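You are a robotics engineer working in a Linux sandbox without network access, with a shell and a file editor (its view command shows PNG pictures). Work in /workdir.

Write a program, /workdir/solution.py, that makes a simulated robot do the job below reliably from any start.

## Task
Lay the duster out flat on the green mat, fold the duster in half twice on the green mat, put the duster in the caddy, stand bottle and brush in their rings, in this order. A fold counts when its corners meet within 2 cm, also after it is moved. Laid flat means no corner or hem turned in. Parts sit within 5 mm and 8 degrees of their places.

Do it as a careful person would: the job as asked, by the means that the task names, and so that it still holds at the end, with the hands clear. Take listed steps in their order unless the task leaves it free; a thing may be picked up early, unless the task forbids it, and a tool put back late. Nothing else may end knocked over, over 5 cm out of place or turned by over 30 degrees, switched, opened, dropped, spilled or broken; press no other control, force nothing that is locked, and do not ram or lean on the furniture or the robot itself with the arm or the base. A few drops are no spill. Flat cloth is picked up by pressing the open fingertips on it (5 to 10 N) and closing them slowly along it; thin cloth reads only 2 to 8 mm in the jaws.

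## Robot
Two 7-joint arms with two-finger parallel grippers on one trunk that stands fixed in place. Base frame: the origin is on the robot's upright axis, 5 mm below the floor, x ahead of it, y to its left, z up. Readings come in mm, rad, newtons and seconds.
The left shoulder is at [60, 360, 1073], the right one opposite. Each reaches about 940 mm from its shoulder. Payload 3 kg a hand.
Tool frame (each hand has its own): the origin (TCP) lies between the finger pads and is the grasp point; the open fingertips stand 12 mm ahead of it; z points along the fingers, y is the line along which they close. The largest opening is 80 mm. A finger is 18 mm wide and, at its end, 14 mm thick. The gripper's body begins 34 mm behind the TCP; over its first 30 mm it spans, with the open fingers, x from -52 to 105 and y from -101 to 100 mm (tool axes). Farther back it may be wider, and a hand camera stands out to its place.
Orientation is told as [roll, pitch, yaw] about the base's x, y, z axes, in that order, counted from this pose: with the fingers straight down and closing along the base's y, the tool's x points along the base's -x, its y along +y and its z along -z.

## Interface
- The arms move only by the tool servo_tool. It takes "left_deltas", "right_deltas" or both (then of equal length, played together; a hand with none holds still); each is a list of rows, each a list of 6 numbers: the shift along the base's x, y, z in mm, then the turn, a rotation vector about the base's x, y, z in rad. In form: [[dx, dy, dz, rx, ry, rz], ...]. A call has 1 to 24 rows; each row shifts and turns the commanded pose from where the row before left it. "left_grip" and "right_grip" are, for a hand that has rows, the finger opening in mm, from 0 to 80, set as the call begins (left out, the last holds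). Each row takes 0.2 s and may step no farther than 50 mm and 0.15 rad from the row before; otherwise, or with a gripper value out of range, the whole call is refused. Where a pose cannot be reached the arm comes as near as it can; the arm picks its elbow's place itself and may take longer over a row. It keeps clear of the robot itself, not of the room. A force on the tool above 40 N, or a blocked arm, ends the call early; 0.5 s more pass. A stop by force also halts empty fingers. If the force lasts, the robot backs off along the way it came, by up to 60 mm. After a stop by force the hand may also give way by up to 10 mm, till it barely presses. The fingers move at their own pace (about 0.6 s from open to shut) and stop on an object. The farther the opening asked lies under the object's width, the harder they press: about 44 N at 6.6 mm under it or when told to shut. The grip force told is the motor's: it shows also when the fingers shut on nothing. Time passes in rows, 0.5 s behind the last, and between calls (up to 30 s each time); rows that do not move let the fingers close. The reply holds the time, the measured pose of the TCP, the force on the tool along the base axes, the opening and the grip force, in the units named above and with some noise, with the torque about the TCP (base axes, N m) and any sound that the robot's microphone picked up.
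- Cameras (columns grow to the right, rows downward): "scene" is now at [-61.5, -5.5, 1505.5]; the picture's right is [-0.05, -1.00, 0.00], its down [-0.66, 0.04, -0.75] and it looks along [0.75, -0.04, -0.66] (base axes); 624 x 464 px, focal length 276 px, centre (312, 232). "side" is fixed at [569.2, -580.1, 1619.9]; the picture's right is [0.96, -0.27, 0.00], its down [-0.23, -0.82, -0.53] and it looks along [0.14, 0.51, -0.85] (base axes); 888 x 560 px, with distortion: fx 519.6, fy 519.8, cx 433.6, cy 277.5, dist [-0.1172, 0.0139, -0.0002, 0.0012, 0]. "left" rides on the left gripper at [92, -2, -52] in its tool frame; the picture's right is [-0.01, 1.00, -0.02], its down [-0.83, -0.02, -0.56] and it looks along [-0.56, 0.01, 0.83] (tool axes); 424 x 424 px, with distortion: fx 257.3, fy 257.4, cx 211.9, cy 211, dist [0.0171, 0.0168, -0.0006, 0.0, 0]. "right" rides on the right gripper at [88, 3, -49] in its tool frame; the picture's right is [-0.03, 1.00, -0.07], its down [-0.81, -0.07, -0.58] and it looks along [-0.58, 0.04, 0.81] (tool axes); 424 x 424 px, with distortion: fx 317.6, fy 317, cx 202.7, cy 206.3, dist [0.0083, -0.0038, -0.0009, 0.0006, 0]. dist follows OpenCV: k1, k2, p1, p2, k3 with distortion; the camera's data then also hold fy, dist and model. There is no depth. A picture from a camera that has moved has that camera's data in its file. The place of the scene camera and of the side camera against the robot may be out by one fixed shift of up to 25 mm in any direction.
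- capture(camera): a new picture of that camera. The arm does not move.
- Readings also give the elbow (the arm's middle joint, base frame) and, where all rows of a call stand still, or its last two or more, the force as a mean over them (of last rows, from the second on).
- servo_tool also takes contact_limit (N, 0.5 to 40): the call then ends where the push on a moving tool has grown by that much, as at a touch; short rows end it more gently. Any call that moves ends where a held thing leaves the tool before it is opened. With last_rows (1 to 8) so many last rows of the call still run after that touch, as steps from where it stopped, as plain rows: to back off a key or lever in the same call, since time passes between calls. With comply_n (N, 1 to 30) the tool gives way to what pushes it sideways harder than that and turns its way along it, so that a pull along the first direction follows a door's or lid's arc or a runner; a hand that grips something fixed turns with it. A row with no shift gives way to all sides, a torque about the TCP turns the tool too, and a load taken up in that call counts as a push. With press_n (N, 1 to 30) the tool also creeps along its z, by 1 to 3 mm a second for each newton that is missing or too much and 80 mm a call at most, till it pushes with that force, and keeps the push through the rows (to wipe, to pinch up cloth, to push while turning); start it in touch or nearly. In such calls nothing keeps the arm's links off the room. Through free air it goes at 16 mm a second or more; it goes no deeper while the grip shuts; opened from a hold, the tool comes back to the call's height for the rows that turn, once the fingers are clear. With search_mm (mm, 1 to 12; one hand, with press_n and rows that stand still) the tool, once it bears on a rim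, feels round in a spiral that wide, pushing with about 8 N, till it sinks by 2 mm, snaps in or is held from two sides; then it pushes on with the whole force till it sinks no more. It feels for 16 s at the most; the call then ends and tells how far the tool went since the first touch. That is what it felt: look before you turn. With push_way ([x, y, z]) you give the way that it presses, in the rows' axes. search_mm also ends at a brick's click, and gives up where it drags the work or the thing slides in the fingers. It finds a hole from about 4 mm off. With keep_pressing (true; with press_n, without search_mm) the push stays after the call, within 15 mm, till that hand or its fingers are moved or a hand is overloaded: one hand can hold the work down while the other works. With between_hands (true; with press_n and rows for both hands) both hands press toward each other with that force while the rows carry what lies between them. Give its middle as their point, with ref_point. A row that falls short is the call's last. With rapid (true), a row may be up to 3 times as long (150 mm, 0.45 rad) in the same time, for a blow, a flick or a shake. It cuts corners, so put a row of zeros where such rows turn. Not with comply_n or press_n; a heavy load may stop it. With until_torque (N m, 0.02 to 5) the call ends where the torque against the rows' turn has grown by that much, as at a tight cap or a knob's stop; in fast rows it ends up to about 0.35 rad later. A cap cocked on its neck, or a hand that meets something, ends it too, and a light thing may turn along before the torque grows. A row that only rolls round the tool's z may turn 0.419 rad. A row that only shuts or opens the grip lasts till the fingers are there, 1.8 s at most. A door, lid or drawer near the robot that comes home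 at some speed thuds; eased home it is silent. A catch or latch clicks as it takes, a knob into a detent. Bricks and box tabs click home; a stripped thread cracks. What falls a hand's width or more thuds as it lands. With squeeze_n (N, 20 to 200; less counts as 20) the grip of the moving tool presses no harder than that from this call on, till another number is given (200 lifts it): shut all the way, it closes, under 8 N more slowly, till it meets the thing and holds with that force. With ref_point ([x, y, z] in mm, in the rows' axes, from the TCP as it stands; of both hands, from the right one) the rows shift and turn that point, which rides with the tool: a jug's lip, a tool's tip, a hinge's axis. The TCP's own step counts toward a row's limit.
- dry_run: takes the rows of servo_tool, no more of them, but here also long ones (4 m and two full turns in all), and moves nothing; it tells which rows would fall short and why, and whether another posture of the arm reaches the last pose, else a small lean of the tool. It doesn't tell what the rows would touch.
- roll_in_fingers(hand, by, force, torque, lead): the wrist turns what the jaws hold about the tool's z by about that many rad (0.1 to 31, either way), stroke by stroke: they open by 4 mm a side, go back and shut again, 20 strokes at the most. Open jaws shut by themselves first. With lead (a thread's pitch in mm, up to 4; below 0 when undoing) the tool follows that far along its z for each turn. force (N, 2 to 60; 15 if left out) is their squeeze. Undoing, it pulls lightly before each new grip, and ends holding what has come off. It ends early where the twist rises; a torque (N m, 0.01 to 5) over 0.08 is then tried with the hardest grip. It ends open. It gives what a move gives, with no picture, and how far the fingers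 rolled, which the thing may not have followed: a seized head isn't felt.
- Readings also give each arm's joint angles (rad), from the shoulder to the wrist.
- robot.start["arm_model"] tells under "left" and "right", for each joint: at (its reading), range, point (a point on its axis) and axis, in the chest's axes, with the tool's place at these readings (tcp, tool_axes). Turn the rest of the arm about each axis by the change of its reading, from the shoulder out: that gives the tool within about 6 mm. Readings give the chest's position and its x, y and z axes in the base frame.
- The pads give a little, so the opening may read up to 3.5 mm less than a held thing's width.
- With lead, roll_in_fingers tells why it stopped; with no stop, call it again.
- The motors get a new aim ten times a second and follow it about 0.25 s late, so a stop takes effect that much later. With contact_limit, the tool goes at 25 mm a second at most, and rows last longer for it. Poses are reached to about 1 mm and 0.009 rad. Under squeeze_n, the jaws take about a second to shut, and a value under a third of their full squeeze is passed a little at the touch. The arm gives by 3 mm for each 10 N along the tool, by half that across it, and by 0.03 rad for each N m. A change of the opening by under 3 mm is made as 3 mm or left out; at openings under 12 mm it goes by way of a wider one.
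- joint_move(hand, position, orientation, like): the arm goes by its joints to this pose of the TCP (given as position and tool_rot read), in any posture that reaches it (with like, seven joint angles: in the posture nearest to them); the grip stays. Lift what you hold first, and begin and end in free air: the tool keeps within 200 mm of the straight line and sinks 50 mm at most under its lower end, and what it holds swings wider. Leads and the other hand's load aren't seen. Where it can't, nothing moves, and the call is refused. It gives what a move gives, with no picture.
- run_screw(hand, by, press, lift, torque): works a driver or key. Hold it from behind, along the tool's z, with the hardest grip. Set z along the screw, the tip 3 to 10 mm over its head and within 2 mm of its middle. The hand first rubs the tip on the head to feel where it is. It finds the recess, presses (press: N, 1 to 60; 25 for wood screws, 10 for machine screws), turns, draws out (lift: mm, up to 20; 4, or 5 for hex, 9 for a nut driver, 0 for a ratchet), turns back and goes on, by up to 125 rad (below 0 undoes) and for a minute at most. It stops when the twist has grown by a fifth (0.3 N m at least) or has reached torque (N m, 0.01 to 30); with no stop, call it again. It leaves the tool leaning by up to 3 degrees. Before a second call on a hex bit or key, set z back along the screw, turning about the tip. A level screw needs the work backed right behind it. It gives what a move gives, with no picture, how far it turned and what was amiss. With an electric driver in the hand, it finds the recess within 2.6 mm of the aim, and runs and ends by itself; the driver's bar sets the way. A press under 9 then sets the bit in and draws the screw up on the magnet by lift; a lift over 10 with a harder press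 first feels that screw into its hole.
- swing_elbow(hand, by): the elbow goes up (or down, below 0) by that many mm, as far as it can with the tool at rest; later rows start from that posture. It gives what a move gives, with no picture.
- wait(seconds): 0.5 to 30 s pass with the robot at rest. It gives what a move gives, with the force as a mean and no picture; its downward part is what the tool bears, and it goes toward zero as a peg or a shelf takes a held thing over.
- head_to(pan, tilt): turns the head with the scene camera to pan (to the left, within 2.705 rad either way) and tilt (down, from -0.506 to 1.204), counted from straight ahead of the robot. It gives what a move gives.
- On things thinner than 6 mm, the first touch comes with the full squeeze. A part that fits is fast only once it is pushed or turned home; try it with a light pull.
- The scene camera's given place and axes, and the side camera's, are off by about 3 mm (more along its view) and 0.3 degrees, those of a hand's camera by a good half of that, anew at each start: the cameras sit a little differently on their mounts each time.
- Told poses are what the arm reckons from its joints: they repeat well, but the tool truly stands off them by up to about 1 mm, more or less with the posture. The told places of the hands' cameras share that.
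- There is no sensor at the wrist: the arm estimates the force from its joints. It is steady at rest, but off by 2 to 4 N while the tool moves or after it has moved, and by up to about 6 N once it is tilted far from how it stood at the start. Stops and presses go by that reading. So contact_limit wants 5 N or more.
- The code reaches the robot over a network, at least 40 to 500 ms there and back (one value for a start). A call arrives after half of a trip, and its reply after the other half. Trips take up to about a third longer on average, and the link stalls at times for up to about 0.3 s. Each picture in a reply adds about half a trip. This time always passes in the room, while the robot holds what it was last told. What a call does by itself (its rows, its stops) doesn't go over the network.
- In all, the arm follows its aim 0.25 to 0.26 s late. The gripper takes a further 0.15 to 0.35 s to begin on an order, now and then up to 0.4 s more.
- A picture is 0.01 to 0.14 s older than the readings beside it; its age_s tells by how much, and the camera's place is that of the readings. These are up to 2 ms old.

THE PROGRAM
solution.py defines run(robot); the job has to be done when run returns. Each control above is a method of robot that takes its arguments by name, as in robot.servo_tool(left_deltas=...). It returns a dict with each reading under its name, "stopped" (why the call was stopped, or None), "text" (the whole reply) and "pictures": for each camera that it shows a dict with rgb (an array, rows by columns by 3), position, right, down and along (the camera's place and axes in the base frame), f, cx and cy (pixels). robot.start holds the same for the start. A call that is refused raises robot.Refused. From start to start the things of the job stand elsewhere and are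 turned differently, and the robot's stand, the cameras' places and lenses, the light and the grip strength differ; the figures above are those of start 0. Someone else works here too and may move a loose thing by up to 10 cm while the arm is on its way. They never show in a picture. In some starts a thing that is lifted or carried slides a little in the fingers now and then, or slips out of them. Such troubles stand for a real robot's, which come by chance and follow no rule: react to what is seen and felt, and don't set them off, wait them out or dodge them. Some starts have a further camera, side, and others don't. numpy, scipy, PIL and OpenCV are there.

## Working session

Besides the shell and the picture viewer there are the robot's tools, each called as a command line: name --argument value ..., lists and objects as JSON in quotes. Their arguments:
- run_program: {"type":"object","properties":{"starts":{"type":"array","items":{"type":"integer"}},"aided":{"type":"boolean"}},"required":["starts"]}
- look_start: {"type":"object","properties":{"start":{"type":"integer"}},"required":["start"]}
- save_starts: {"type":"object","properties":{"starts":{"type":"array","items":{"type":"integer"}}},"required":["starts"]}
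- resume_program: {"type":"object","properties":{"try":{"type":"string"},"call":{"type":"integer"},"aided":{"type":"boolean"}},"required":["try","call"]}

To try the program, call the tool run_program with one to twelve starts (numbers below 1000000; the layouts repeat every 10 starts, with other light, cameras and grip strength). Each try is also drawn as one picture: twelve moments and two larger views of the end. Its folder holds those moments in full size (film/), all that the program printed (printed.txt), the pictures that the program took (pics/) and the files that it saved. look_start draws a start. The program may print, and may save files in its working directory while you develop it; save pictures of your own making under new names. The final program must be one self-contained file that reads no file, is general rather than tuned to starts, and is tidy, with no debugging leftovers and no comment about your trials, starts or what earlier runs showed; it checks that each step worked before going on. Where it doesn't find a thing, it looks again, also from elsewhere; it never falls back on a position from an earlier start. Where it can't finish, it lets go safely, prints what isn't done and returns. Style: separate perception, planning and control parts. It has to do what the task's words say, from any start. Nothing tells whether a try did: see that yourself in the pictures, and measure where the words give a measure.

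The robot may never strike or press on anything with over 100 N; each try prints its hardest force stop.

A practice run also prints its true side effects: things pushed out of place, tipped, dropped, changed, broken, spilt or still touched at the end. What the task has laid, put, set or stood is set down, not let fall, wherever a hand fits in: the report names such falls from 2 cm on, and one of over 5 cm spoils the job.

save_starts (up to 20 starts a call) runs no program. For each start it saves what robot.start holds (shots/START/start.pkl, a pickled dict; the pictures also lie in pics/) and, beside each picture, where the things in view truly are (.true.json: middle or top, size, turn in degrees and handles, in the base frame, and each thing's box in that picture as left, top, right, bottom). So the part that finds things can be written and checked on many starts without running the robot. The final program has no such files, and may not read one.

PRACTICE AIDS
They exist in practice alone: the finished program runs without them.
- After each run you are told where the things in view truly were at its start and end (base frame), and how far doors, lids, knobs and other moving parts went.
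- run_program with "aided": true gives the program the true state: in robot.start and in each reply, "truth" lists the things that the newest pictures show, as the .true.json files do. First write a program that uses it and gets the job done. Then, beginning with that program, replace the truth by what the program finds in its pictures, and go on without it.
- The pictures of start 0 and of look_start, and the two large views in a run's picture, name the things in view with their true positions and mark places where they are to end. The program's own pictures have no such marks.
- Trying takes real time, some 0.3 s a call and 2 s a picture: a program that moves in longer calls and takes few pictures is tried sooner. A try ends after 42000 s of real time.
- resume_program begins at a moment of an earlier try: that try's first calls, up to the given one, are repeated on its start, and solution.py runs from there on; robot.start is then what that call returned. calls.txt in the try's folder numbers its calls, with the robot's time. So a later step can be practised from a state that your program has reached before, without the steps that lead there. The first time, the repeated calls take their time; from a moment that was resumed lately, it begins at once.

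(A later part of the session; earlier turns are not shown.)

```bash
cd /workdir && cat src/p3_planning.py
```

```text
# ----------------------------------------------------------------------------------------------------------------
# Planning
# ----------------------------------------------------------------------------------------------------------------

TIP_INSET = 13.0
PLUCK_INSET = 62.0
TUG_REACH = 900.0
SPLAY = 0.2
SCOOP_DIP = 0.72
SCOOP_REACH = 10.4
SCOOP_POSES = 4
PART_LIFT = 58.0
PART_OPENING = 64.0
PART_STANDOFF = 2.0
FALLEN_PLAY = 20.0
COMPASS = np.arange(16) * np.pi / 8
SKEWS = np.linspace(-0.8, 0.8, 9)

# Paths as (x, z) or (x, z, dip of the jaws), x counted from the table's edge, the far hem or the bay's middle.
FIRST_ARC = ((-292, 52, 0.85), (-258, 98, 1.1), (-195, 132, 1.3), (-122, 114, 1.35), (-42, 58, 1.55), (-22, 28, 1.9))
SECOND_ARC = ((-286, 55, 0.85), (-250, 100, 1.2), (-190, 130, 1.5), (-121, 122, 1.6), (-69, 80, 1.7), (-16, 42, 1.9))
HOIST = ((15, 90, 0.72), (65, 165, 0.8), (110, 215, 0.97), (110, 255, 0.97))
LAY = ((83, 255, 0.97), (83, 200, 0.97), (52, 182, 0.9), (13, 152, 0.9), (-23, 112, 0.9), (-49, 72, 1.05),
       (-65, 43, 1.3))

# Cloth of one, two and four layers, with its half sizes, and how it is taken: it overhangs the table, the jaws come
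# in at the height under, read at least thickness when shut, follow the path and open to release.
Ply = namedtuple("Ply", "height half overhang under thickness path release")
SHEET = Ply(LAYER, DUSTER_SIDE / np.array([2, 2]), 26.0, -4.0, 1.0, FIRST_ARC, 30.0)
STRIP = Ply(2 * LAYER, DUSTER_SIDE / np.array([4, 2]), 33.0, 2.0, 4.0, SECOND_ARC, 40.0)
STACK = Ply(4 * LAYER, DUSTER_SIDE / np.array([4, 4]), 38.0, 10.0, 7.0, LAY, 40.0)

PALM = np.vstack([
    box_points([-22, 0, 22], np.linspace(-101, 101, 11), [-36]),
    box_points([-32, 32], np.linspace(-101, 101, 5), [-70, -95]),
    box_points([-52], [-30, 0, 30], [-50, -90]),
    box_points([75, 106], [-18, 18], [-34, -68]),
    [at(radius * towards(angle), height) for angle in np.arange(12) * np.pi / 6
     for height, radius in ((-110, 46), (-160, 50), (-210, 56), (-280, 56))],
])


def finger_shapes(opening):
    """A cloud of points around each finger, in the tool's frame."""
    pad = opening / 2
    finger = np.vstack([box_points([-11, 0, 11], [pad - 2, pad + 8, pad + 17], [-12, 13]),
                        box_points([-12, 12], [pad + 5, pad + 50], [-45])])
    return [finger, finger * (1, -1, 1)]


def held_at(pose, shape):
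    return pose.point + shape @ pose.axes.T


def backed_off(pose):
    """The pose from which the hand's camera looks at what the fingers are to take."""
    return shifted(pose, pose.axes @ (-10.0, 0.0, -90.0))


def withdrawn(pose):
    return shifted(pose, 10 * UP - 60 * pose.axes[:, 2])


def carried_over(pose, start, goal):
    """The pose that stands to the goal place as the given one does to the start."""
    axes = turn(UP, goal.yaw - start.yaw)
    return Pose(at(goal.centre) + axes @ (pose.point - at(start.centre)), axes @ pose.axes)


def shifted_plan(plan, shift):
    return plan._replace(poses=[shifted(pose, shift) for pose in plan.poses])


def gap(points, box):
    beside = length((np.abs(spin(points[:, :2] - box.centre, -box.yaw)) - box.half).clip(0)) - box.rounding
    return np.maximum(beside, points[:, 2] - box.top).min()


def between(start, goal):
    """Centres on the way from one place to the other, and how far each is turned from the first."""
    count = 4 + int(abs(goal.yaw - start.yaw) / 0.5)
    return np.linspace(start.centre, goal.centre, count), np.linspace(0, goal.yaw - start.yaw, count)


def drawn_along(corners, index, goals):
    """Where the four corners come to lie when one is drawn to each of the goals, as the cloth does not stretch."""
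    moved = np.tile(np.roll(corners, -index, axis=0), (len(goals), 1, 1))
    for share in np.linspace(0.25, 1, 4):
        moved[:, 0] = corners[index] + share * (goals - corners[index])
        for lead, follower in ((0, 1), (0, 3), (0, 2), (1, 2), (3, 2)):
            span = moved[:, follower] - moved[:, lead]
            taut = DUSTER_SIDE * (1.0 if (follower - lead) % 2 else np.sqrt(2))
            moved[:, follower] -= span * (1 - taut / np.maximum(length(span), taut))[:, None]
    return np.roll(moved, index, axis=1)


def shortfalls(corners, targets):
    """How much closer each two of the corners lie than their targets do."""
    spans, wanted = (length(points[..., None, :] - points[..., None, :, :]) for points in (corners, targets))
    return (wanted - spans).clip(0)


def disorder(corners, targets):
    """How far sets of four corners are from their targets, and from spanning the whole square."""
    return ((corners - targets) ** 2).sum(axis=(-1, -2)) + (shortfalls(corners, targets) ** 2).sum(axis=(-1, -2))


def corner_tip(corners, index):
    return Tip(corners[index], unit(corners[index - 2] - corners[index]), np.pi / 2)


def best_plan(lay_out, choices, good_enough=np.inf):
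    """The best of the plans that lay_out makes for the choices, or the first that is good enough."""
    plans = []
    for choice in choices:
        with suppress(Setback):
            plans.append(lay_out(choice))
            if plans[-1].score >= good_enough:
                break
    if not plans:
        raise Setback("no hand has a clear way")
    return max(plans, key=lambda plan: plan.score)


class Arm:
    """Kinematics of one arm, for many postures at once. The elbow stays up and the wrist unflipped."""

    SEEDS = np.array([[0.0, 0.4, 0.0, 1.8, twist, 1.1, roll] for twist in (0.0, -1.6, 1.6) for roll in (-2.4, 0.8)])

    def __init__(self, model, chest, frame):
        self.reference = np.array(model["at"], float)
        self.low, self.high = np.array(model["range"], float).T
        self.low[[2, 3, 5]], self.high[2] = (-1.2, 0.5, 0.0), 1.2
        self.pivots = frame.from_base(np.add(model["point"], chest))
        self.hinges = np.array([unit(axis) for axis in model["axis"]]) @ frame.axes
        self.tool = Pose(frame.from_base(np.add(model["tcp"], chest)),
                         frame.axes.T @ Rotation.from_matrix(np.transpose(model["tool_axes"])).as_matrix())
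        self.shoulder, elbow, wrist = self.pivots[[1, 3, 5]]
        self.span = length(elbow - self.shoulder) + length(wrist - elbow)
        self.wrist = (self.tool.point - wrist) @ self.tool.axes

    def bearing(self, point):
        return heading(point[:2] - self.shoulder[:2])

    def leaned(self, point, wanted):
        """The wanted axes for the tool at that point, leaning outward no more than the reach demands."""
        for lean in np.arange(0.0, 1.2, 0.04):
            axes = turn(at(towards(self.bearing(point) - np.pi / 2)), lean) @ wanted
            reach = (point - self.shoulder) @ axes
            if np.hypot(length(reach[:2]) - length(self.wrist[:2]), reach[2] - self.wrist[2]) < self.span - 16:
                break
        return axes

    def forward(self, angles):
        """The tool's poses, and the joints' places and axes."""
        axes, shift = np.tile(np.eye(3), (len(angles), 1, 1)), np.zeros((len(angles), 3))
        pivots, hinges = [], []
        for pivot, hinge, change in zip(self.pivots, self.hinges, (angles - self.reference).T):
            pivots.append(axes @ pivot + shift)
            hinges.append(axes @ hinge)
            axes = axes @ Rotation.from_rotvec(change[:, None] * hinge).as_matrix()
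            shift = pivots[-1] - axes @ pivot
        return Pose(axes @ self.tool.point + shift, axes @ self.tool.axes), np.stack(pivots, 1), np.stack(hinges, 1)

    def solve(self, goal, angles, rounds):
        """Postures for the goal poses, and how far they keep from the joints' limits (below 0: out of reach)."""
        for step in range(rounds):
            tool, pivots, hinges = self.forward(angles)
            twist = Rotation.from_matrix(goal.axes @ tool.axes.transpose(0, 2, 1)).as_rotvec()
            error = np.hstack([(goal.point - tool.point) / 300, twist])
            effect = np.concatenate([np.cross(hinges, tool.point[:, None] - pivots) / 300, hinges], axis=2)
            ease = (self.low + 0.5 - angles).clip(0) - (angles - self.high + 0.5).clip(0)
            ease[:, 2] -= 0.3 * angles[:, 2]
            ease *= 0.4 * (step < rounds - 4)
            rest = (error - np.einsum("njk,nj->nk", effect, ease))[..., None]
            damped = effect.transpose(0, 2, 1) @ effect + 0.002 * np.eye(6)
            change = ease + (effect @ np.linalg.solve(damped, rest))[..., 0]
            change /= np.maximum(1, 2 * np.abs(change).max(axis=1, keepdims=True))
            angles = (angles + change).clip(self.low, self.high)
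        return angles, np.minimum(angles - self.low, self.high - angles).min(axis=1) - 20 * length(error)

    def trace(self, paths):
        """For each of the equally long paths: the least margin along it, and its postures."""
        count = len(self.SEEDS)
        angles, postures, margin = np.tile(self.SEEDS, (len(paths), 1)), [], np.inf
        for poses in zip(*paths):
            goal = Pose(*(np.repeat(part, count, axis=0) for part in zip(*poses)))
            angles, spare = self.solve(goal, angles, 9 if postures else 20)
            postures.append(angles)
            margin = np.minimum(margin, spare)
        best = margin.reshape(-1, count).argmax(axis=1) + count * np.arange(len(paths))
        return margin[best], np.stack(postures, axis=1)[best]

    def limbs(self, postures):
        """Points along the forearm and the wrist, for each posture."""
        pivots = self.forward(postures)[1]
        return np.concatenate([np.linspace(pivots[:, 3], pivots[:, 5], 8, axis=1), pivots[:, 6:]], axis=1)


class Planner:
    """Lays out the hands' paths within the arms' reach and clear of the table and the things on it."""

    def __init__(self, arms, edge):
        self.arms, self.edge, self.things = arms, edge, {}
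        self.table = Box(np.array([edge + 2000, 0]), 0.0, 2000.0, 0.0, 0.0)

    def note_caddy(self, caddy):
        """The caddy is three walls, a block that holds the rings, and the room for the duster."""
        far, side = CADDY_HALF - 3
        pieces = (((-far, 0), (0, side)), ((0, side), (far, 0)), ((0, -side), (far, 0)), ((far - 39, 0), (39, side)))
        self.things["caddy"] = [Box(caddy.centre + spin(offset, caddy.yaw), caddy.yaw, half, 5.0, CADDY_RIM)
                                for offset, half in pieces] + [Box(caddy.bay, caddy.yaw, 75.0, 5.0, STACK.height)]

    def note_part(self, part, centre):
        height, radius = np.max(part.profile, axis=0)
        self.things[part.name] = [Box(centre, 0.0, 0.0, radius, height - 24),
                                  Box(centre, 0.0, 0.0, girth(part, part.head) / 2, height + CADDY_FLOOR)]

    def clearance(self, pose, opening):
        palm = held_at(pose, PALM)
        hand = np.vstack([palm] + [held_at(pose, finger) for finger in finger_shapes(opening)])
        return min([gap(palm, self.table)] + [gap(hand, box) for thing in self.things.values() for box in thing])

    def rank(self, hand, options, opening):
        """Plans for those of the (cost, poses) options that are in reach and clear, the best first."""
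        margins, postures = self.arms[hand].trace([poses for _, poses in options]) if options else ([], [])
        plans = []
        for (cost, poses), margin, angles in zip(options, margins, postures):
            room = min(self.clearance(pose, opening) for pose in poses) if margin > 0.02 else 0
            if room > 1:
                plans.append(Plan(hand, poses, angles, 2 * min(margin, 0.35) + min(room, 15) / 20 - cost))
        if not plans:
            raise Setback(f"the {hand} hand has no clear way")
        return sorted(plans, key=lambda plan: -plan.score)

    def choose(self, hand, options, opening=WIDE_OPEN):
        return self.rank(hand, options, opening)[0]

    def choose_pair(self, options, opening):
        """The best plans for both hands at once that keep the palms and the forearms apart."""
        ranked = [[(plan, [held_at(pose, PALM) for pose in plan.poses], self.arms[hand].limbs(plan.postures))
                   for plan in self.rank(hand, options[hand], opening)[:16]] for hand in HANDS]
        pairs = []
        for (left, left_palms, left_limbs), (right, right_palms, right_limbs) in product(*ranked):
            room = min(min(map(distance, left_palms, right_palms)) - 50,
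                       min(map(distance, left_limbs, right_limbs)) - 190,
                       min(map(distance, left_limbs, right_palms)) - 130,
                       min(map(distance, left_palms, right_limbs)) - 130)
            if room > 0:
                score = 0.7 * min(left.score, right.score) + 0.3 * max(left.score, right.score)
                pairs.append(Pair([right, left], score - max(0, 40 - room) / 100))
        if not pairs:
            raise Setback("the hands would be in each other's way")
        return max(pairs, key=lambda pair: pair.score)

    def transit(self, hand, angles, goal, posture):
        """Poses that lead from the present angles to the goal and its posture, over whatever stands between."""
        shares = np.linspace(0, 1, 3 + int(np.abs(posture - angles).max() / 0.35))
        tool = self.arms[hand].forward(angles + shares[:, None] * (posture - angles))[0]
        tool.point[:, 2] = np.maximum(tool.point[:, 2], np.interp(shares, [0, 1], tool.point[[0, -1], 2]))
        poses = []
        for pose in map(Pose, tool.point[1:-1], tool.axes[1:-1]):
            while self.clearance(pose, WIDE_OPEN) < 45 or pose.point[2] < 100:
                pose = raised(pose, 10)
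            poses.append(pose)
        return poses + [goal]

    def lookout(self, hand, camera, target, half, slant=(0.0, 0.0)):
        """A pose whose camera takes in half around the target, beside the fingers.

        The slant is the wanted sideways shift of the camera for each mm of its height.
        """
        mount, focal = camera
        bearing = self.arms[hand].bearing(target)
        aim = mount.axes @ unit([0, -35, focal])
        options = []
        for back in np.arange(0.0, 1.0, 0.12):
            away = unit(at(np.asarray(slant) - back * towards(bearing), 1.0))
            for swing in (0.0, -0.4, 0.4, -0.8, 0.8, -1.4, 1.4, -2.0, 2.0):
                axes = upright(bearing + swing)
                axes = turn(np.cross(away, axes @ aim), np.arccos(min(1.0, -away @ axes @ aim))) @ axes
                eye = target + away * half * focal / 175
                options.append((back + 0.05 * abs(swing), [Pose(eye - axes @ mount.point, axes)]))
        return self.choose(hand, options)

    def watch(self, hand, camera, target, busy):
        """A lookout from the hand's own side that keeps clear of the other hand's plan."""
        aware = self.with_things(hands=[Box(pose.point[:2], 0.0, 110.0, 25.0, 450.0) for pose in busy.poses])
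        return best_plan(lambda slant: aware.lookout(hand, camera, at(target), 200, (0.0, SIDE[hand] * slant)),
                         (0.8, 1.1, 1.5), 1.0)

    def with_things(self, **changes):
        planner = Planner(self.arms, self.edge)
        planner.things = {**self.things, **changes}
        return planner

    def rest(self, hand):
        """A pose out of the other hand's way and out of the head camera's sight."""
        arm, other = self.arms[hand], self.arms["left" if hand == "right" else "right"]
        outward = heading(arm.shoulder - other.shoulder) - SIDE[hand] * 1.45
        return self.choose(hand, [(0, [Pose(arm.shoulder + at(340 * towards(outward), 20), upright(outward))])])

    def touching(self, hand, point, yaw, splay):
        """The pose whose shut fingertips rest on the cloth at that spot, the wrist leaning to the left by splay."""
        axes = self.arms[hand].leaned(at(point, LAYER + FINGERTIP), turn(AHEAD, -splay) @ upright(yaw))
        return Pose(at(point, LAYER + np.abs(axes[2, :2]) @ (9, 14)) - FINGERTIP * axes[:, 2], axes)

    def strokes(self, hand, spots, turns, yaws, splay=0.0):
        """Options that go over the first spot, then to each spot, turned that far from one of the (cost, yaw)."""
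        options = []
        for cost, yaw in yaws:
            poses = [self.touching(hand, spot, yaw + angle, splay) for spot, angle in zip(spots, turns)]
            twist = abs(wrap(yaw + np.mean(turns) - self.arms[hand].bearing(spots[0])))
            lean = max(1 + pose.axes[2, 2] for pose in poses)
            options.append((cost + 0.05 * twist + lean, [raised(poses[0], 80)] + poses))
        return options

    def stroke_pair(self, spots, turns):
        """Both hands stroke along their spots with shut fingers, the wrists leaning apart."""
        yaws = [(0.0, yaw) for yaw in COMPASS]
        return self.choose_pair({hand: self.strokes(hand, spots[hand], turns, yaws, SIDE[hand] * SPLAY)
                                 for hand in HANDS}, 0.0)

    def tug(self, tip, goal, inward, insets):
        """Shut fingers press on the cloth that far within the tip, and draw the tip to the goal, facing that way."""
        yaws = [(0.25 * np.sin(yaw) ** 2, heading(tip.inward) + yaw) for yaw in COMPASS]
        turns = np.linspace(0, wrap(heading(inward) - heading(tip.inward)), 6)

        def lay_out(choice):
            short, inset, hand = choice
            spots = np.linspace(tip.point + inset * tip.inward, goal + inset * inward - (short, 0), 6)
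            spots[:, 0] = spots[:, 0].clip(self.edge + 12)
            plan = self.choose(hand, self.strokes(hand, spots, turns, yaws), 0.0)
            return plan._replace(score=plan.score - (1.2 * short + 0.7 * (inset - TIP_INSET)) / 100)

        return best_plan(lay_out, product((0, 15, 30, 45, 60, 80, 100, 130), insets, HANDS[::-1]), 0.0)

    def spread_place(self, lane):
        """Where the duster is drawn flat: as far on the mat as the arms reach along its far hem."""
        for x in np.arange(-14.0, self.edge + DUSTER_SIDE / 2 + 8, -2.0):
            if self.within_tug(np.linspace(*rectangle(Place((x, lane), 0.0), DUSTER_SIDE / 2 + 8)[1:3], 9)).all():
                break
        return Place(np.array([x, lane]), 0.0)

    def within_tug(self, points):
        return np.min([length(points - arm.shoulder[:2]) for arm in self.arms.values()], axis=0) < TUG_REACH

    def next_tug(self, corners, targets):
        """The tug at a corner that does most to spread the duster to the four targets."""
        shifts = box_points(*[np.arange(-120.0, 121.0, 6.0)] * 2, [0])[:, :2]
        choices = []
        for index, target in enumerate(targets):
            goals = target + shifts
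            goals = goals[(goals[:, 0] > self.edge + 4) & (goals[:, 1] < targets[:, 1].max() + 15)]
            goals = goals[self.within_tug(goals) & (length(goals - corners[index]) > 8)]
            if len(goals):
                gains = disorder(corners, targets) - disorder(drawn_along(corners, index, goals), targets)
                choices.append((gains.max(), index, goals[gains.argmax()]))
        for _, index, goal in sorted(choices, key=lambda choice: -choice[0]):
            with suppress(Setback):
                plan = self.tug(corner_tip(corners, index), goal, corner_tip(targets, index).inward, (20, 34, 48, 62))
                if length(plan.poses[-1].point - plan.poses[1].point) > 6:
                    return plan
        raise Setback("no corner of the duster can be drawn any farther")

    def pluck(self, tip):
        """The fingers pinch the cloth up behind the tip, and lay it down farther in."""
        spots = tip.point + np.outer((PLUCK_INSET, PLUCK_INSET + 50), tip.inward)
        yaws = [(0.25 * np.sin(yaw) ** 2, heading(tip.inward) + yaw) for yaw in COMPASS]

        def lay_out(hand):
            options = self.strokes(hand, spots, (0.0, 0.0), yaws)
            return self.choose(hand, [(cost + 8 * abs(poses[1].axes[2, 1]), poses) for cost, poses in options])

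        return best_plan(lay_out, HANDS[::-1], 0.9)

    def shift_pack(self, start, goal):
        """One wide open hand presses on the middle of the folded cloth and takes it to the goal."""
        centres, turns = between(start, goal)
        yaws = [(0.0, start.yaw), (0.0, start.yaw + np.pi)]
        return best_plan(lambda hand: self.choose(hand, self.strokes(hand, centres, turns, yaws)), HANDS[::-1], 0.9)

    def shift_sheet(self, start, goal):
        """Both hands press on the flat duster, ahead of its middle if they can, and take it to the goal."""
        centres, turns = between(start, goal)

        def lay_out(ahead):
            spots = {hand: [centre + spin((ahead, 100 * SIDE[hand]), start.yaw + angle)
                            for centre, angle in zip(centres, turns)] for hand in HANDS}
            return self.stroke_pair(spots, turns)

        return best_plan(lay_out, (90, 65, 40, 15, -10), 0.5)

    def haul(self, corners, goals):
        """Both hands draw the single layer by its two near corners."""
        return self.stroke_pair({hand: np.linspace(corner, goal, 4) + (48, -32 * SIDE[hand])
                                 for hand, corner, goal in zip(HANDS, corners, goals)}, np.zeros(4))

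    def scoop(self, y, ply, skew, flip, onward=()):
        """Down before the table's edge, in under the overhanging hem at that y, up to the grip and onward."""
        way_in = (65, 110), (60, ply.under), (0, ply.under), (0, 38)
        path = [(SCOOP_REACH - back, z, SCOOP_DIP) for back, z in way_in]
        return [Pose(np.array([self.edge + x, y, z]), level_jaws(0.0, dip, skew, flip))
                for x, z, dip in (*path, *onward)]

    def folds(self, y, far_hem, ply):
        """Options that scoop up the hem at that y and take it over to that spot of the far hem.

        Jaws that end higher or less steep let go earlier, as the hem then falls farther.
        """
        options = []
        for lift, steepest, skew, flip in product((0, 9, 18), (1.9, 1.7, 1.5, 1.3), SKEWS, (1, -1)):
            if lift or steepest > 1.4:
                early = 0.35 * lift + 21 * (1.9 - steepest)
                arc = [*ply.path[:-2], *np.add(ply.path[-2:], (-early, lift, 0))]
                poses = [Pose(at(far_hem + (x, 0), z), level_jaws(0.0, min(dip, steepest), skew, flip))
                         for x, z, dip in arc]
                options.append((3.5 * skew ** 2 - 0.8 * steepest + 0.03 * lift, self.scoop(y, ply, skew, flip) + poses))
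        return options

    def fold_sheet(self, grips, far):
        """Both hands take the hem at their y over to the far hem, which they first draw to x = far or nearer."""
        def lay_out(x):
            options = {hand: self.folds(y, np.array([x, y]), SHEET) for hand, y in grips.items()}
            plans, score = self.choose_pair(options, SHEET.release)
            return Pair(plans, score - 0.04 * (far - x))

        return best_plan(lay_out, far - np.array([0, 10, 25, 40]), 2.3)

    def stow(self, hand, y, bay):
        """Scoops the stack up by its loose corners, carries it hanging and lays it along a diagonal of the bay."""
        options = []
        for lift, skew, flip, yaw in product((0, 7, 14), SKEWS, (1, -1), (bay.yaw - np.pi / 4, bay.yaw + np.pi / 4)):
            poses = self.scoop(y, STACK, skew, flip, HOIST)
            poses += [Pose(at(bay.centre + x * towards(yaw), z), level_jaws(yaw, dip, skew, flip))
                      for x, z, dip in STACK.path]
            options.append((1.5 * skew ** 2 + 0.08 * lift, poses[:-1] + [raised(poses[-1], lift)]))
        return self.choose(hand, options, STACK.release)

    def seats(self, hand, part, ring):
        """Plans that hold the part over the ring, take it down into the ring and leave it there."""
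        options = []
        for lean, swing, roll in product(np.arange(0.35, 1.3, 0.15), np.arange(-10, 11) * 0.15, part.rolls):
            axes = turn(UP, self.arms[hand].bearing(ring) + swing) @ turn(LEFT, -lean) @ upright(np.pi + roll)
            seat = Pose(at(ring, part.head + CADDY_FLOOR) - PART_STANDOFF * axes[:, 2], axes)
            options.append((0.5 * abs(lean - 0.5) + 0.2 * abs(swing) + abs(roll),
                            [raised(seat, PART_LIFT - CADDY_FLOOR), seat, backed_off(seat)]))
        return self.rank(hand, options, PART_OPENING)

    def room_for_part(self, points):
        """For each thing: how far it is from the points on the table, and its top."""
        return [(gap(points, box._replace(top=np.inf)), box.top) for thing in self.things.values() for box in thing]

    def carry_height(self, spots, radius=36.0):
        """How high a part that takes up that radius has to be on its way along the spots."""
        way = np.linspace([at(spot) for spot in spots[:-1]], [at(spot) for spot in spots[1:]], 16).reshape(-1, 3)
        return max([PART_LIFT] + [top + 20 for room, top in self.room_for_part(way) if room < radius])

    def stand(self, hand, part, spot, ring):
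        """A look at the part, its grip and its lift, a low way past whatever stands between, and then a seat."""
        options = []
        for seat, swing, detour in product(self.seats(hand, part, ring)[:12], np.arange(-3, 4) * 0.4, (0, 45, 90)):
            over = seat.poses[0]
            change = wrap(self.arms[hand].bearing(spot) + swing - heading(over.axes[:, 2]))
            via = 0.3 * spot + 0.7 * ring - detour * unit(over.axes[:2, 2])
            spots = [spot, (spot + via) / 2, via, (via + ring) / 2, ring]
            turns = [turn(UP, share * change) @ over.axes for share in (1, 0.5, 0, 0, 0)]
            way = [Pose(at(point, part.head) - PART_STANDOFF * axes[:, 2], axes) for point, axes in zip(spots, turns)]
            lift = self.carry_height(spots)
            options.append((0.2 * abs(swing) + detour / 250 + (lift - PART_LIFT) / 100 - seat.score,
                            [backed_off(way[0]), way[0], *(raised(pose, lift) for pose in way), *seat.poses]))
        return self.choose(hand, options, PART_OPENING)

    def fallen_grips(self, part, stance, height, any_lean):
        """(cost, pose) of the grips at that height along a fallen part that leave room for the hand, best first."""
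        grips, opening = [], girth(part, height) + FALLEN_PLAY
        leans = np.arange(0.5, 2.8 if any_lean else 1.6, 0.25)
        for roll, lean in product(np.arange(20) * np.pi / 10, np.r_[leans, -leans]):
            across = turn(stance.axis, roll) @ at(towards(heading(stance.axis) - np.pi / 2))
            along = turn(across, lean) @ -stance.axis
            behind = (np.subtract(part.profile, (height, 0)) @ towards(abs(lean))).max()
            for standoff in (2, 7, 12, 16):
                pose = Pose(stance.foot + height * stance.axis - standoff * along,
                            np.c_[np.cross(across, along), across, along])
                lowest = held_at(pose, np.vstack(finger_shapes(opening)))[:, 2].min()
                room = min(lowest, self.clearance(pose, opening), 34 + standoff - behind)
                if room > 1.5:
                    grips.append((standoff / 8 - min(room, 6) / 10 + 0.5 * along[2], pose))
                    break
        return sorted(grips, key=lambda grip: grip[0])

    def set_aside(self, hand, part, stance, height, lying):
        """Grips the fallen part at that height, turns it upright or level and takes it to a free spot of the table."""
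        size, radius = lying * np.max(part.profile, axis=0)
        pivot = stance.foot + size / 2 * stance.axis
        spots = [spot for spot in box_points([-90, -20], np.arange(-100, 700, 20), [radius])
                 if min(self.room_for_part(spot[None]))[0] > 75 + size / 3]
        spot = min(spots, key=lambda spot: length(spot - pivot))
        carry = max(self.carry_height([pivot, spot], 36 + size / 2) + radius + 15, pivot[2] + 40)
        way = [at(pivot, carry)] * 3 + list(np.linspace(at(pivot, carry), at(spot, carry), 3)) + [spot]
        hinge, tilt = at(towards(heading(stance.axis) - np.pi / 2)), np.arccos(stance.axis[2]) - lying * np.pi / 2
        options = []
        for (cost, grip), yaw in product(self.fallen_grips(part, stance, height, lying)[:30], np.arange(-4, 5) * 0.75):
            turns = [turn(UP, yaw * min(k / 5, 1)) @ turn(hinge, tilt * min(k / 3, 1)) for k in range(len(way))]
            poses = [Pose(point + axes @ (grip.point - pivot), axes @ grip.axes) for point, axes in zip(way, turns)]
            options.append((cost + 0.1 * abs(yaw) + lying * (1 + turns[-1][0] @ stance.axis),
                            [withdrawn(grip), grip, *poses, withdrawn(poses[-1])]))
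        return self.choose(hand, options, girth(part, height) + FALLEN_PLAY)

    def rescue(self, part, stance, tried):
        """The best way to set the fallen part aside: upright if it can be, and not by a grip that was tried before."""
        def lay_out(choice):
            hand, lying, height = choice
            plan = self.set_aside(hand, part, stance, height, lying)
            cost = 1.3 * lying + 0.5 * (1 - height / part.head) + 0.6 * tried.count(height)
            return Rescue(plan, height, plan.score - cost)

        return best_plan(lay_out, product(HANDS, (False, True), (part.head, *part.grips)), 1.2)
```

```bash
cd /workdir && cat src/p1_geometry.py src/p4_control.py
```

```text
"""Spread a duster on the mat, fold it twice, stow it in the caddy and stand bottle and brush in their rings.

Lengths are in mm and angles in rad. Once the table has been surveyed, everything is reckoned in the work
frame: origin in the middle of the mat, x away from the table's near edge, y to the left, z up.
"""
from collections import namedtuple
from contextlib import suppress
from functools import partial
from itertools import cycle, product

import cv2
import numpy as np
from scipy.ndimage import map_coordinates
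from scipy.optimize import least_squares
from scipy.spatial.distance import cdist
from scipy.spatial.transform import Rotation

HANDS = ("left", "right")
SIDE = {"left": 1.0, "right": -1.0}
AHEAD, LEFT, UP = np.eye(3)
FINGERS_DOWN = np.diag([-1.0, 1.0, -1.0])
FINGERTIP = 12.0
WIDE_OPEN = 80.0

USUAL_TABLE_HEIGHT = 750.0
DUSTER_SIDE = 319.0
LAYER = 4.0
DROOP = 5.0
CADDY_HALF = np.array([144.5, 105.0])
CADDY_TAPER = 2.5
CADDY_RIM = 35.0
CADDY_FLOOR = 4.0
BAY_OFFSET = 40.0
RING_HEIGHT = 40.0
RING_OFFSET = np.array([103.0, 50.0])

Pose = namedtuple("Pose", "point axes")
Place = namedtuple("Place", "centre yaw")
Ring = namedtuple("Ring", "centre radius")
Caddy = namedtuple("Caddy", "centre yaw bay rings")
Table = namedtuple("Table", "edge mat_half")
Box = namedtuple("Box", "centre yaw half rounding top")
Tip = namedtuple("Tip", "point inward angle")
Plan = namedtuple("Plan", "hand poses postures score")
Pair = namedtuple("Pair", "plans score")
Rescue = namedtuple("Rescue", "plan height score")
Stance = namedtuple("Stance", "foot head axis")
# A round part: its profile as (height, radius), the spans of height that have its colour (the top first) or are
# finely streaked, the height of its head, the other heights at which it can be gripped, and how the hand may roll.
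Part = namedtuple("Part", "name colour profile coloured streaked head grips rolls")

BOTTLE = Part("bottle", "blue",
              ((0, 0), (0, 24.5), (98, 24.5), (108, 20), (116, 11), (119, 11), (120, 12.3), (142, 13.5), (142, 0)),
              ((120, 142), (27, 47)), (), 132.0, (82.0, 58.0, 34.0), (0.0,))
BRUSH = Part("brush", "wood",
             ((0, 0), (0, 20), (30, 21), (46, 21), (54, 11), (68, 11), (78, 16.5), (89, 16), (95, 9), (96, 0)),
             ((30, 95),), ((1, 29),), 82.0, (38.0, 14.0), (0.0, -0.3, 0.3))
PARTS = (BOTTLE, BRUSH)


class Failure(Exception):
    """The job cannot be finished."""


class Setback(Failure):
    """A step did not go as planned, and may be tried again."""


# ----------------------------------------------------------------------------------------------------------------
# Geometry
# ----------------------------------------------------------------------------------------------------------------

def length(vector):
    return np.linalg.norm(vector, axis=-1)


def distance(points, others):
    return cdist(points, others).min()


def unit(vector):
    return vector / np.maximum(length(vector), 1e-9)[..., None]


def at(point, height=0.0):
    return np.array([point[0], point[1], height], float)


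def heading(vector):
    return np.arctan2(vector[1], vector[0])


def towards(angle):
    return np.array([np.cos(angle), np.sin(angle)])


def wrap(angle, period=2 * np.pi):
    return (angle + period / 2) % period - period / 2


def spin(points, angle):
    """Turns points of the plane about its origin."""
    return np.asarray(points, float) @ np.array([towards(angle), towards(angle + np.pi / 2)])


def turn(axis, angle):
    return Rotation.from_rotvec(angle * unit(axis)).as_matrix()


def upright(yaw):
    """Fingers down and closing across the heading yaw, with the camera behind them."""
    return turn(UP, yaw) @ FINGERS_DOWN


def level_jaws(yaw, dip, skew, flip):
    """Jaws around a sheet that leaves them along the heading yaw, sloping down by dip.

    The fingers point skew to the left of that in the sheet's plane; flip (1 or -1) puts the camera left or right.
    """
    return turn(UP, yaw) @ turn(LEFT, dip) @ turn(UP, skew) @ np.c_[flip * LEFT, flip * UP, AHEAD]


def shifted(pose, shift):
    return Pose(pose.point + shift, pose.axes)


def raised(pose, height):
    return shifted(pose, height * UP)


def box_points(xs, ys, zs):
    return np.array(np.meshgrid(xs, ys, zs), float).reshape(3, -1).T


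def resampled(line, spacing):
    """Evenly spaced points along a line of straight pieces."""
    run = np.r_[0, np.cumsum(length(np.diff(line, axis=0)))]
    return np.stack([np.interp(np.arange(0, run[-1], spacing), run, part) for part in np.transpose(line)], axis=1)


def fit_line(points):
    """A point on the line through the points, and its direction."""
    dx, dy, x, y = cv2.fitLine(np.float32(points), cv2.DIST_HUBER, 0, 0.01, 0.01).ravel()
    return np.array([x, y], float), np.array([dx, dy], float)


def crossing(first, second):
    along = np.linalg.lstsq(np.c_[first[1], -second[1]], second[0] - first[0], rcond=None)[0][0]
    return first[0] + along * first[1]


def off_line(points, line):
    return (points - line[0]) @ spin(line[1], np.pi / 2)


def girth(part, height):
    """How wide the part is at that height."""
    return 2 * np.interp(height, *np.transpose(part.profile))


class Frame:
    """A frame that is shifted against the robot's base and turned about the vertical."""

    def __init__(self, origin, yaw):
        self.origin, self.yaw, self.axes = np.asarray(origin, float), yaw, turn(UP, yaw)

    def from_base(self, point):
        return (np.asarray(point, float) - self.origin) @ self.axes

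    def to_base(self, point):
        return self.origin + self.axes @ point
# ----------------------------------------------------------------------------------------------------------------
# Control
# ----------------------------------------------------------------------------------------------------------------

DOWN = [0, 0, -1]


class Rig:
    """The robot, spoken to in the work frame."""

    def __init__(self, robot, frame):
        self.robot, self.reading = robot, robot.start
        self.whites, self.cameras = {}, {}
        self.frame, self.aims = frame, {}
        self.resync(HANDS)

    def use_frame(self, frame):
        self.frame = frame
        self.resync(HANDS)

    def arms(self):
        start = self.robot.start
        return {hand: Arm(start["arm_model"][hand], start["chest position"], self.frame) for hand in HANDS}

    def pose(self, hand):
        axes = Rotation.from_euler("xyz", self.reading[f"{hand}_tool_rot"]).as_matrix() @ FINGERS_DOWN
        return Pose(self.frame.from_base(self.reading[f"{hand}_position"]), self.frame.axes.T @ axes)

    def angles(self, hand):
        return np.array(self.reading[f"{hand}_joint angles"], float)

    def opening(self, hand):
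        return self.reading[f"{hand}_gripper_width"]

    def holds(self, hand):
        return self.opening(hand) > 1 and self.reading[f"{hand}_finger_force"] > 5

    def resync(self, hands):
        self.aims.update({hand: self.pose(hand) for hand in hands})

    def look(self, camera):
        picture = self.robot.capture(camera=camera)["pictures"][camera]
        fingers = [held_at(self.pose(camera), finger)
                   for finger in finger_shapes(self.opening(camera))] if camera in HANDS else ()
        white = self.whites[camera] if camera in self.whites else table_white(picture["rgb"])
        return View(picture, self.frame, white, fingers)

    def camera(self, hand):
        """The hand camera's pose in the tool's frame, and its focal length."""
        if hand not in self.cameras:
            view, tool = self.look(hand), self.pose(hand)
            self.cameras[hand] = Pose((view.eye - tool.point) @ tool.axes, tool.axes.T @ view.axes), view.picture["f"]
        return self.cameras[hand]

    def order(self, control, **arguments):
        try:
            self.reading = control(**arguments)
        except self.robot.Refused as refusal:
            raise Setback(f"the robot refused a move ({refusal})") from refusal

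    def servo(self, rows, grip, **options):
        for hand in rows:
            options[f"{hand}_deltas"] = rows[hand]
            if grip is not None:
                options[f"{hand}_grip"] = float(grip)
        self.order(self.robot.servo_tool, **options)
        return self.reading["stopped"]

    def glide(self, paths, step=40.0, swing=0.14, grip=None, **options):
        """Leads the hands together through their poses. Returns why they were stopped, or None."""
        rows = {hand: [] for hand in paths}
        for goals in zip(*paths.values()):
            changes = np.array([np.r_[goal.point - self.aims[hand].point,
                                      Rotation.from_matrix(goal.axes @ self.aims[hand].axes.T).as_rotvec()]
                                for hand, goal in zip(paths, goals)])
            count = 1 + int(max(length(changes[:, :3]).max() / step, length(changes[:, 3:]).max() / swing))
            for hand, goal, change in zip(paths, goals, changes):
                rows[hand] += [(change.reshape(2, 3) @ self.frame.axes.T / count).ravel().tolist()] * count
                self.aims[hand] = goal
        for first in range(0, max(map(len, rows.values())), 24):
            if self.servo({hand: rows[hand][first:first + 24] for hand in paths}, grip, **options):
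                self.resync(paths)
                return self.reading["stopped"]
        self.resync([hand for hand in paths if length(self.pose(hand).point - self.aims[hand].point) > 2.5])
        return None

    def arrived(self, hand, goal, tolerance=8.0):
        pose = self.pose(hand)
        twist = Rotation.from_matrix(pose.axes @ goal.axes.T).magnitude()
        return length(pose.point - goal.point) < tolerance and twist < 0.1

    def move(self, paths, **options):
        """Glides, and makes sure that the hands got there."""
        stopped = self.glide(paths, **options)
        if stopped:
            raise Setback(f"a move was cut short ({stopped})")
        if not all(self.arrived(hand, poses[-1], 14.0) for hand, poses in paths.items()):
            raise Setback("a hand fell short of its place")

    def pause(self, hands, rows, grip=None, **options):
        self.servo({hand: [[0.0] * 6] * rows for hand in hands}, grip, **options)
        if options or self.reading["stopped"]:
            self.resync(hands)

    def rise(self, hands, height, **options):
        self.glide({hand: [raised(self.aims[hand], height)] for hand in hands}, **options)

    def take_posture(self, hand, pose, posture):
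        orientation = Rotation.from_matrix(self.frame.axes @ pose.axes @ FINGERS_DOWN).as_euler("xyz")
        self.order(self.robot.joint_move, hand=hand, position=self.frame.to_base(pose.point).tolist(),
                   orientation=orientation.tolist(), like=posture.tolist())
        self.resync([hand])

    def turn_head(self, pan, tilt):
        self.order(self.robot.head_to, pan=pan, tilt=tilt)

    def press_down(self, poses, above, force):
        """Lowers the hands on to what lies at most that far above the poses, and presses on it."""
        self.move({hand: [raised(pose, above)] for hand, pose in poses.items()}, step=25)
        for _ in range(3):
            self.glide({hand: [pose] for hand, pose in poses.items()}, step=2.5, contact_limit=5)
            if all(self.arrived(hand, pose, 0.65 * above) for hand, pose in poses.items()):
                break
            log("early touch", above, [self.pose(hand).point - pose.point for hand, pose in poses.items()])  #D
        for _ in range(5):
            heights = {hand: self.pose(hand).point[2] for hand in poses}
            self.pause(poses, 3, press_n=force, push_way=DOWN)
            if all(heights[hand] - self.pose(hand).point[2] < 6 for hand in poses):
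                log("pressed", above, [round(self.pose(hand).point[2] - pose.point[2], 1) for hand, pose in poses.items()])  #D
                return
        raise Setback("the fingers found nothing to press on")

    def lower(self, hand, goal):
        """Lowers what the hand holds until it bears on something. Returns how far that is above the goal."""
        self.glide({hand: [raised(goal, -4)]}, step=3, contact_limit=9)
        return self.pose(hand).point[2] - goal.point[2]

    def insert(self, hand, goal):
        """Lowers what the hand holds into a hole, feeling for it from its rim. Returns whether it went in."""
        if self.lower(hand, goal) > 22 and self.holds(hand):
            self.pause([hand], 2, press_n=8, push_way=DOWN, search_mm=7)
            log("searched", self.pose(hand).point - goal.point, self.reading["text"][-300:])  #D
            self.lower(hand, raised(self.pose(hand), goal.point[2] - self.pose(hand).point[2]))
        return self.pose(hand).point[2] - goal.point[2] < 22
```

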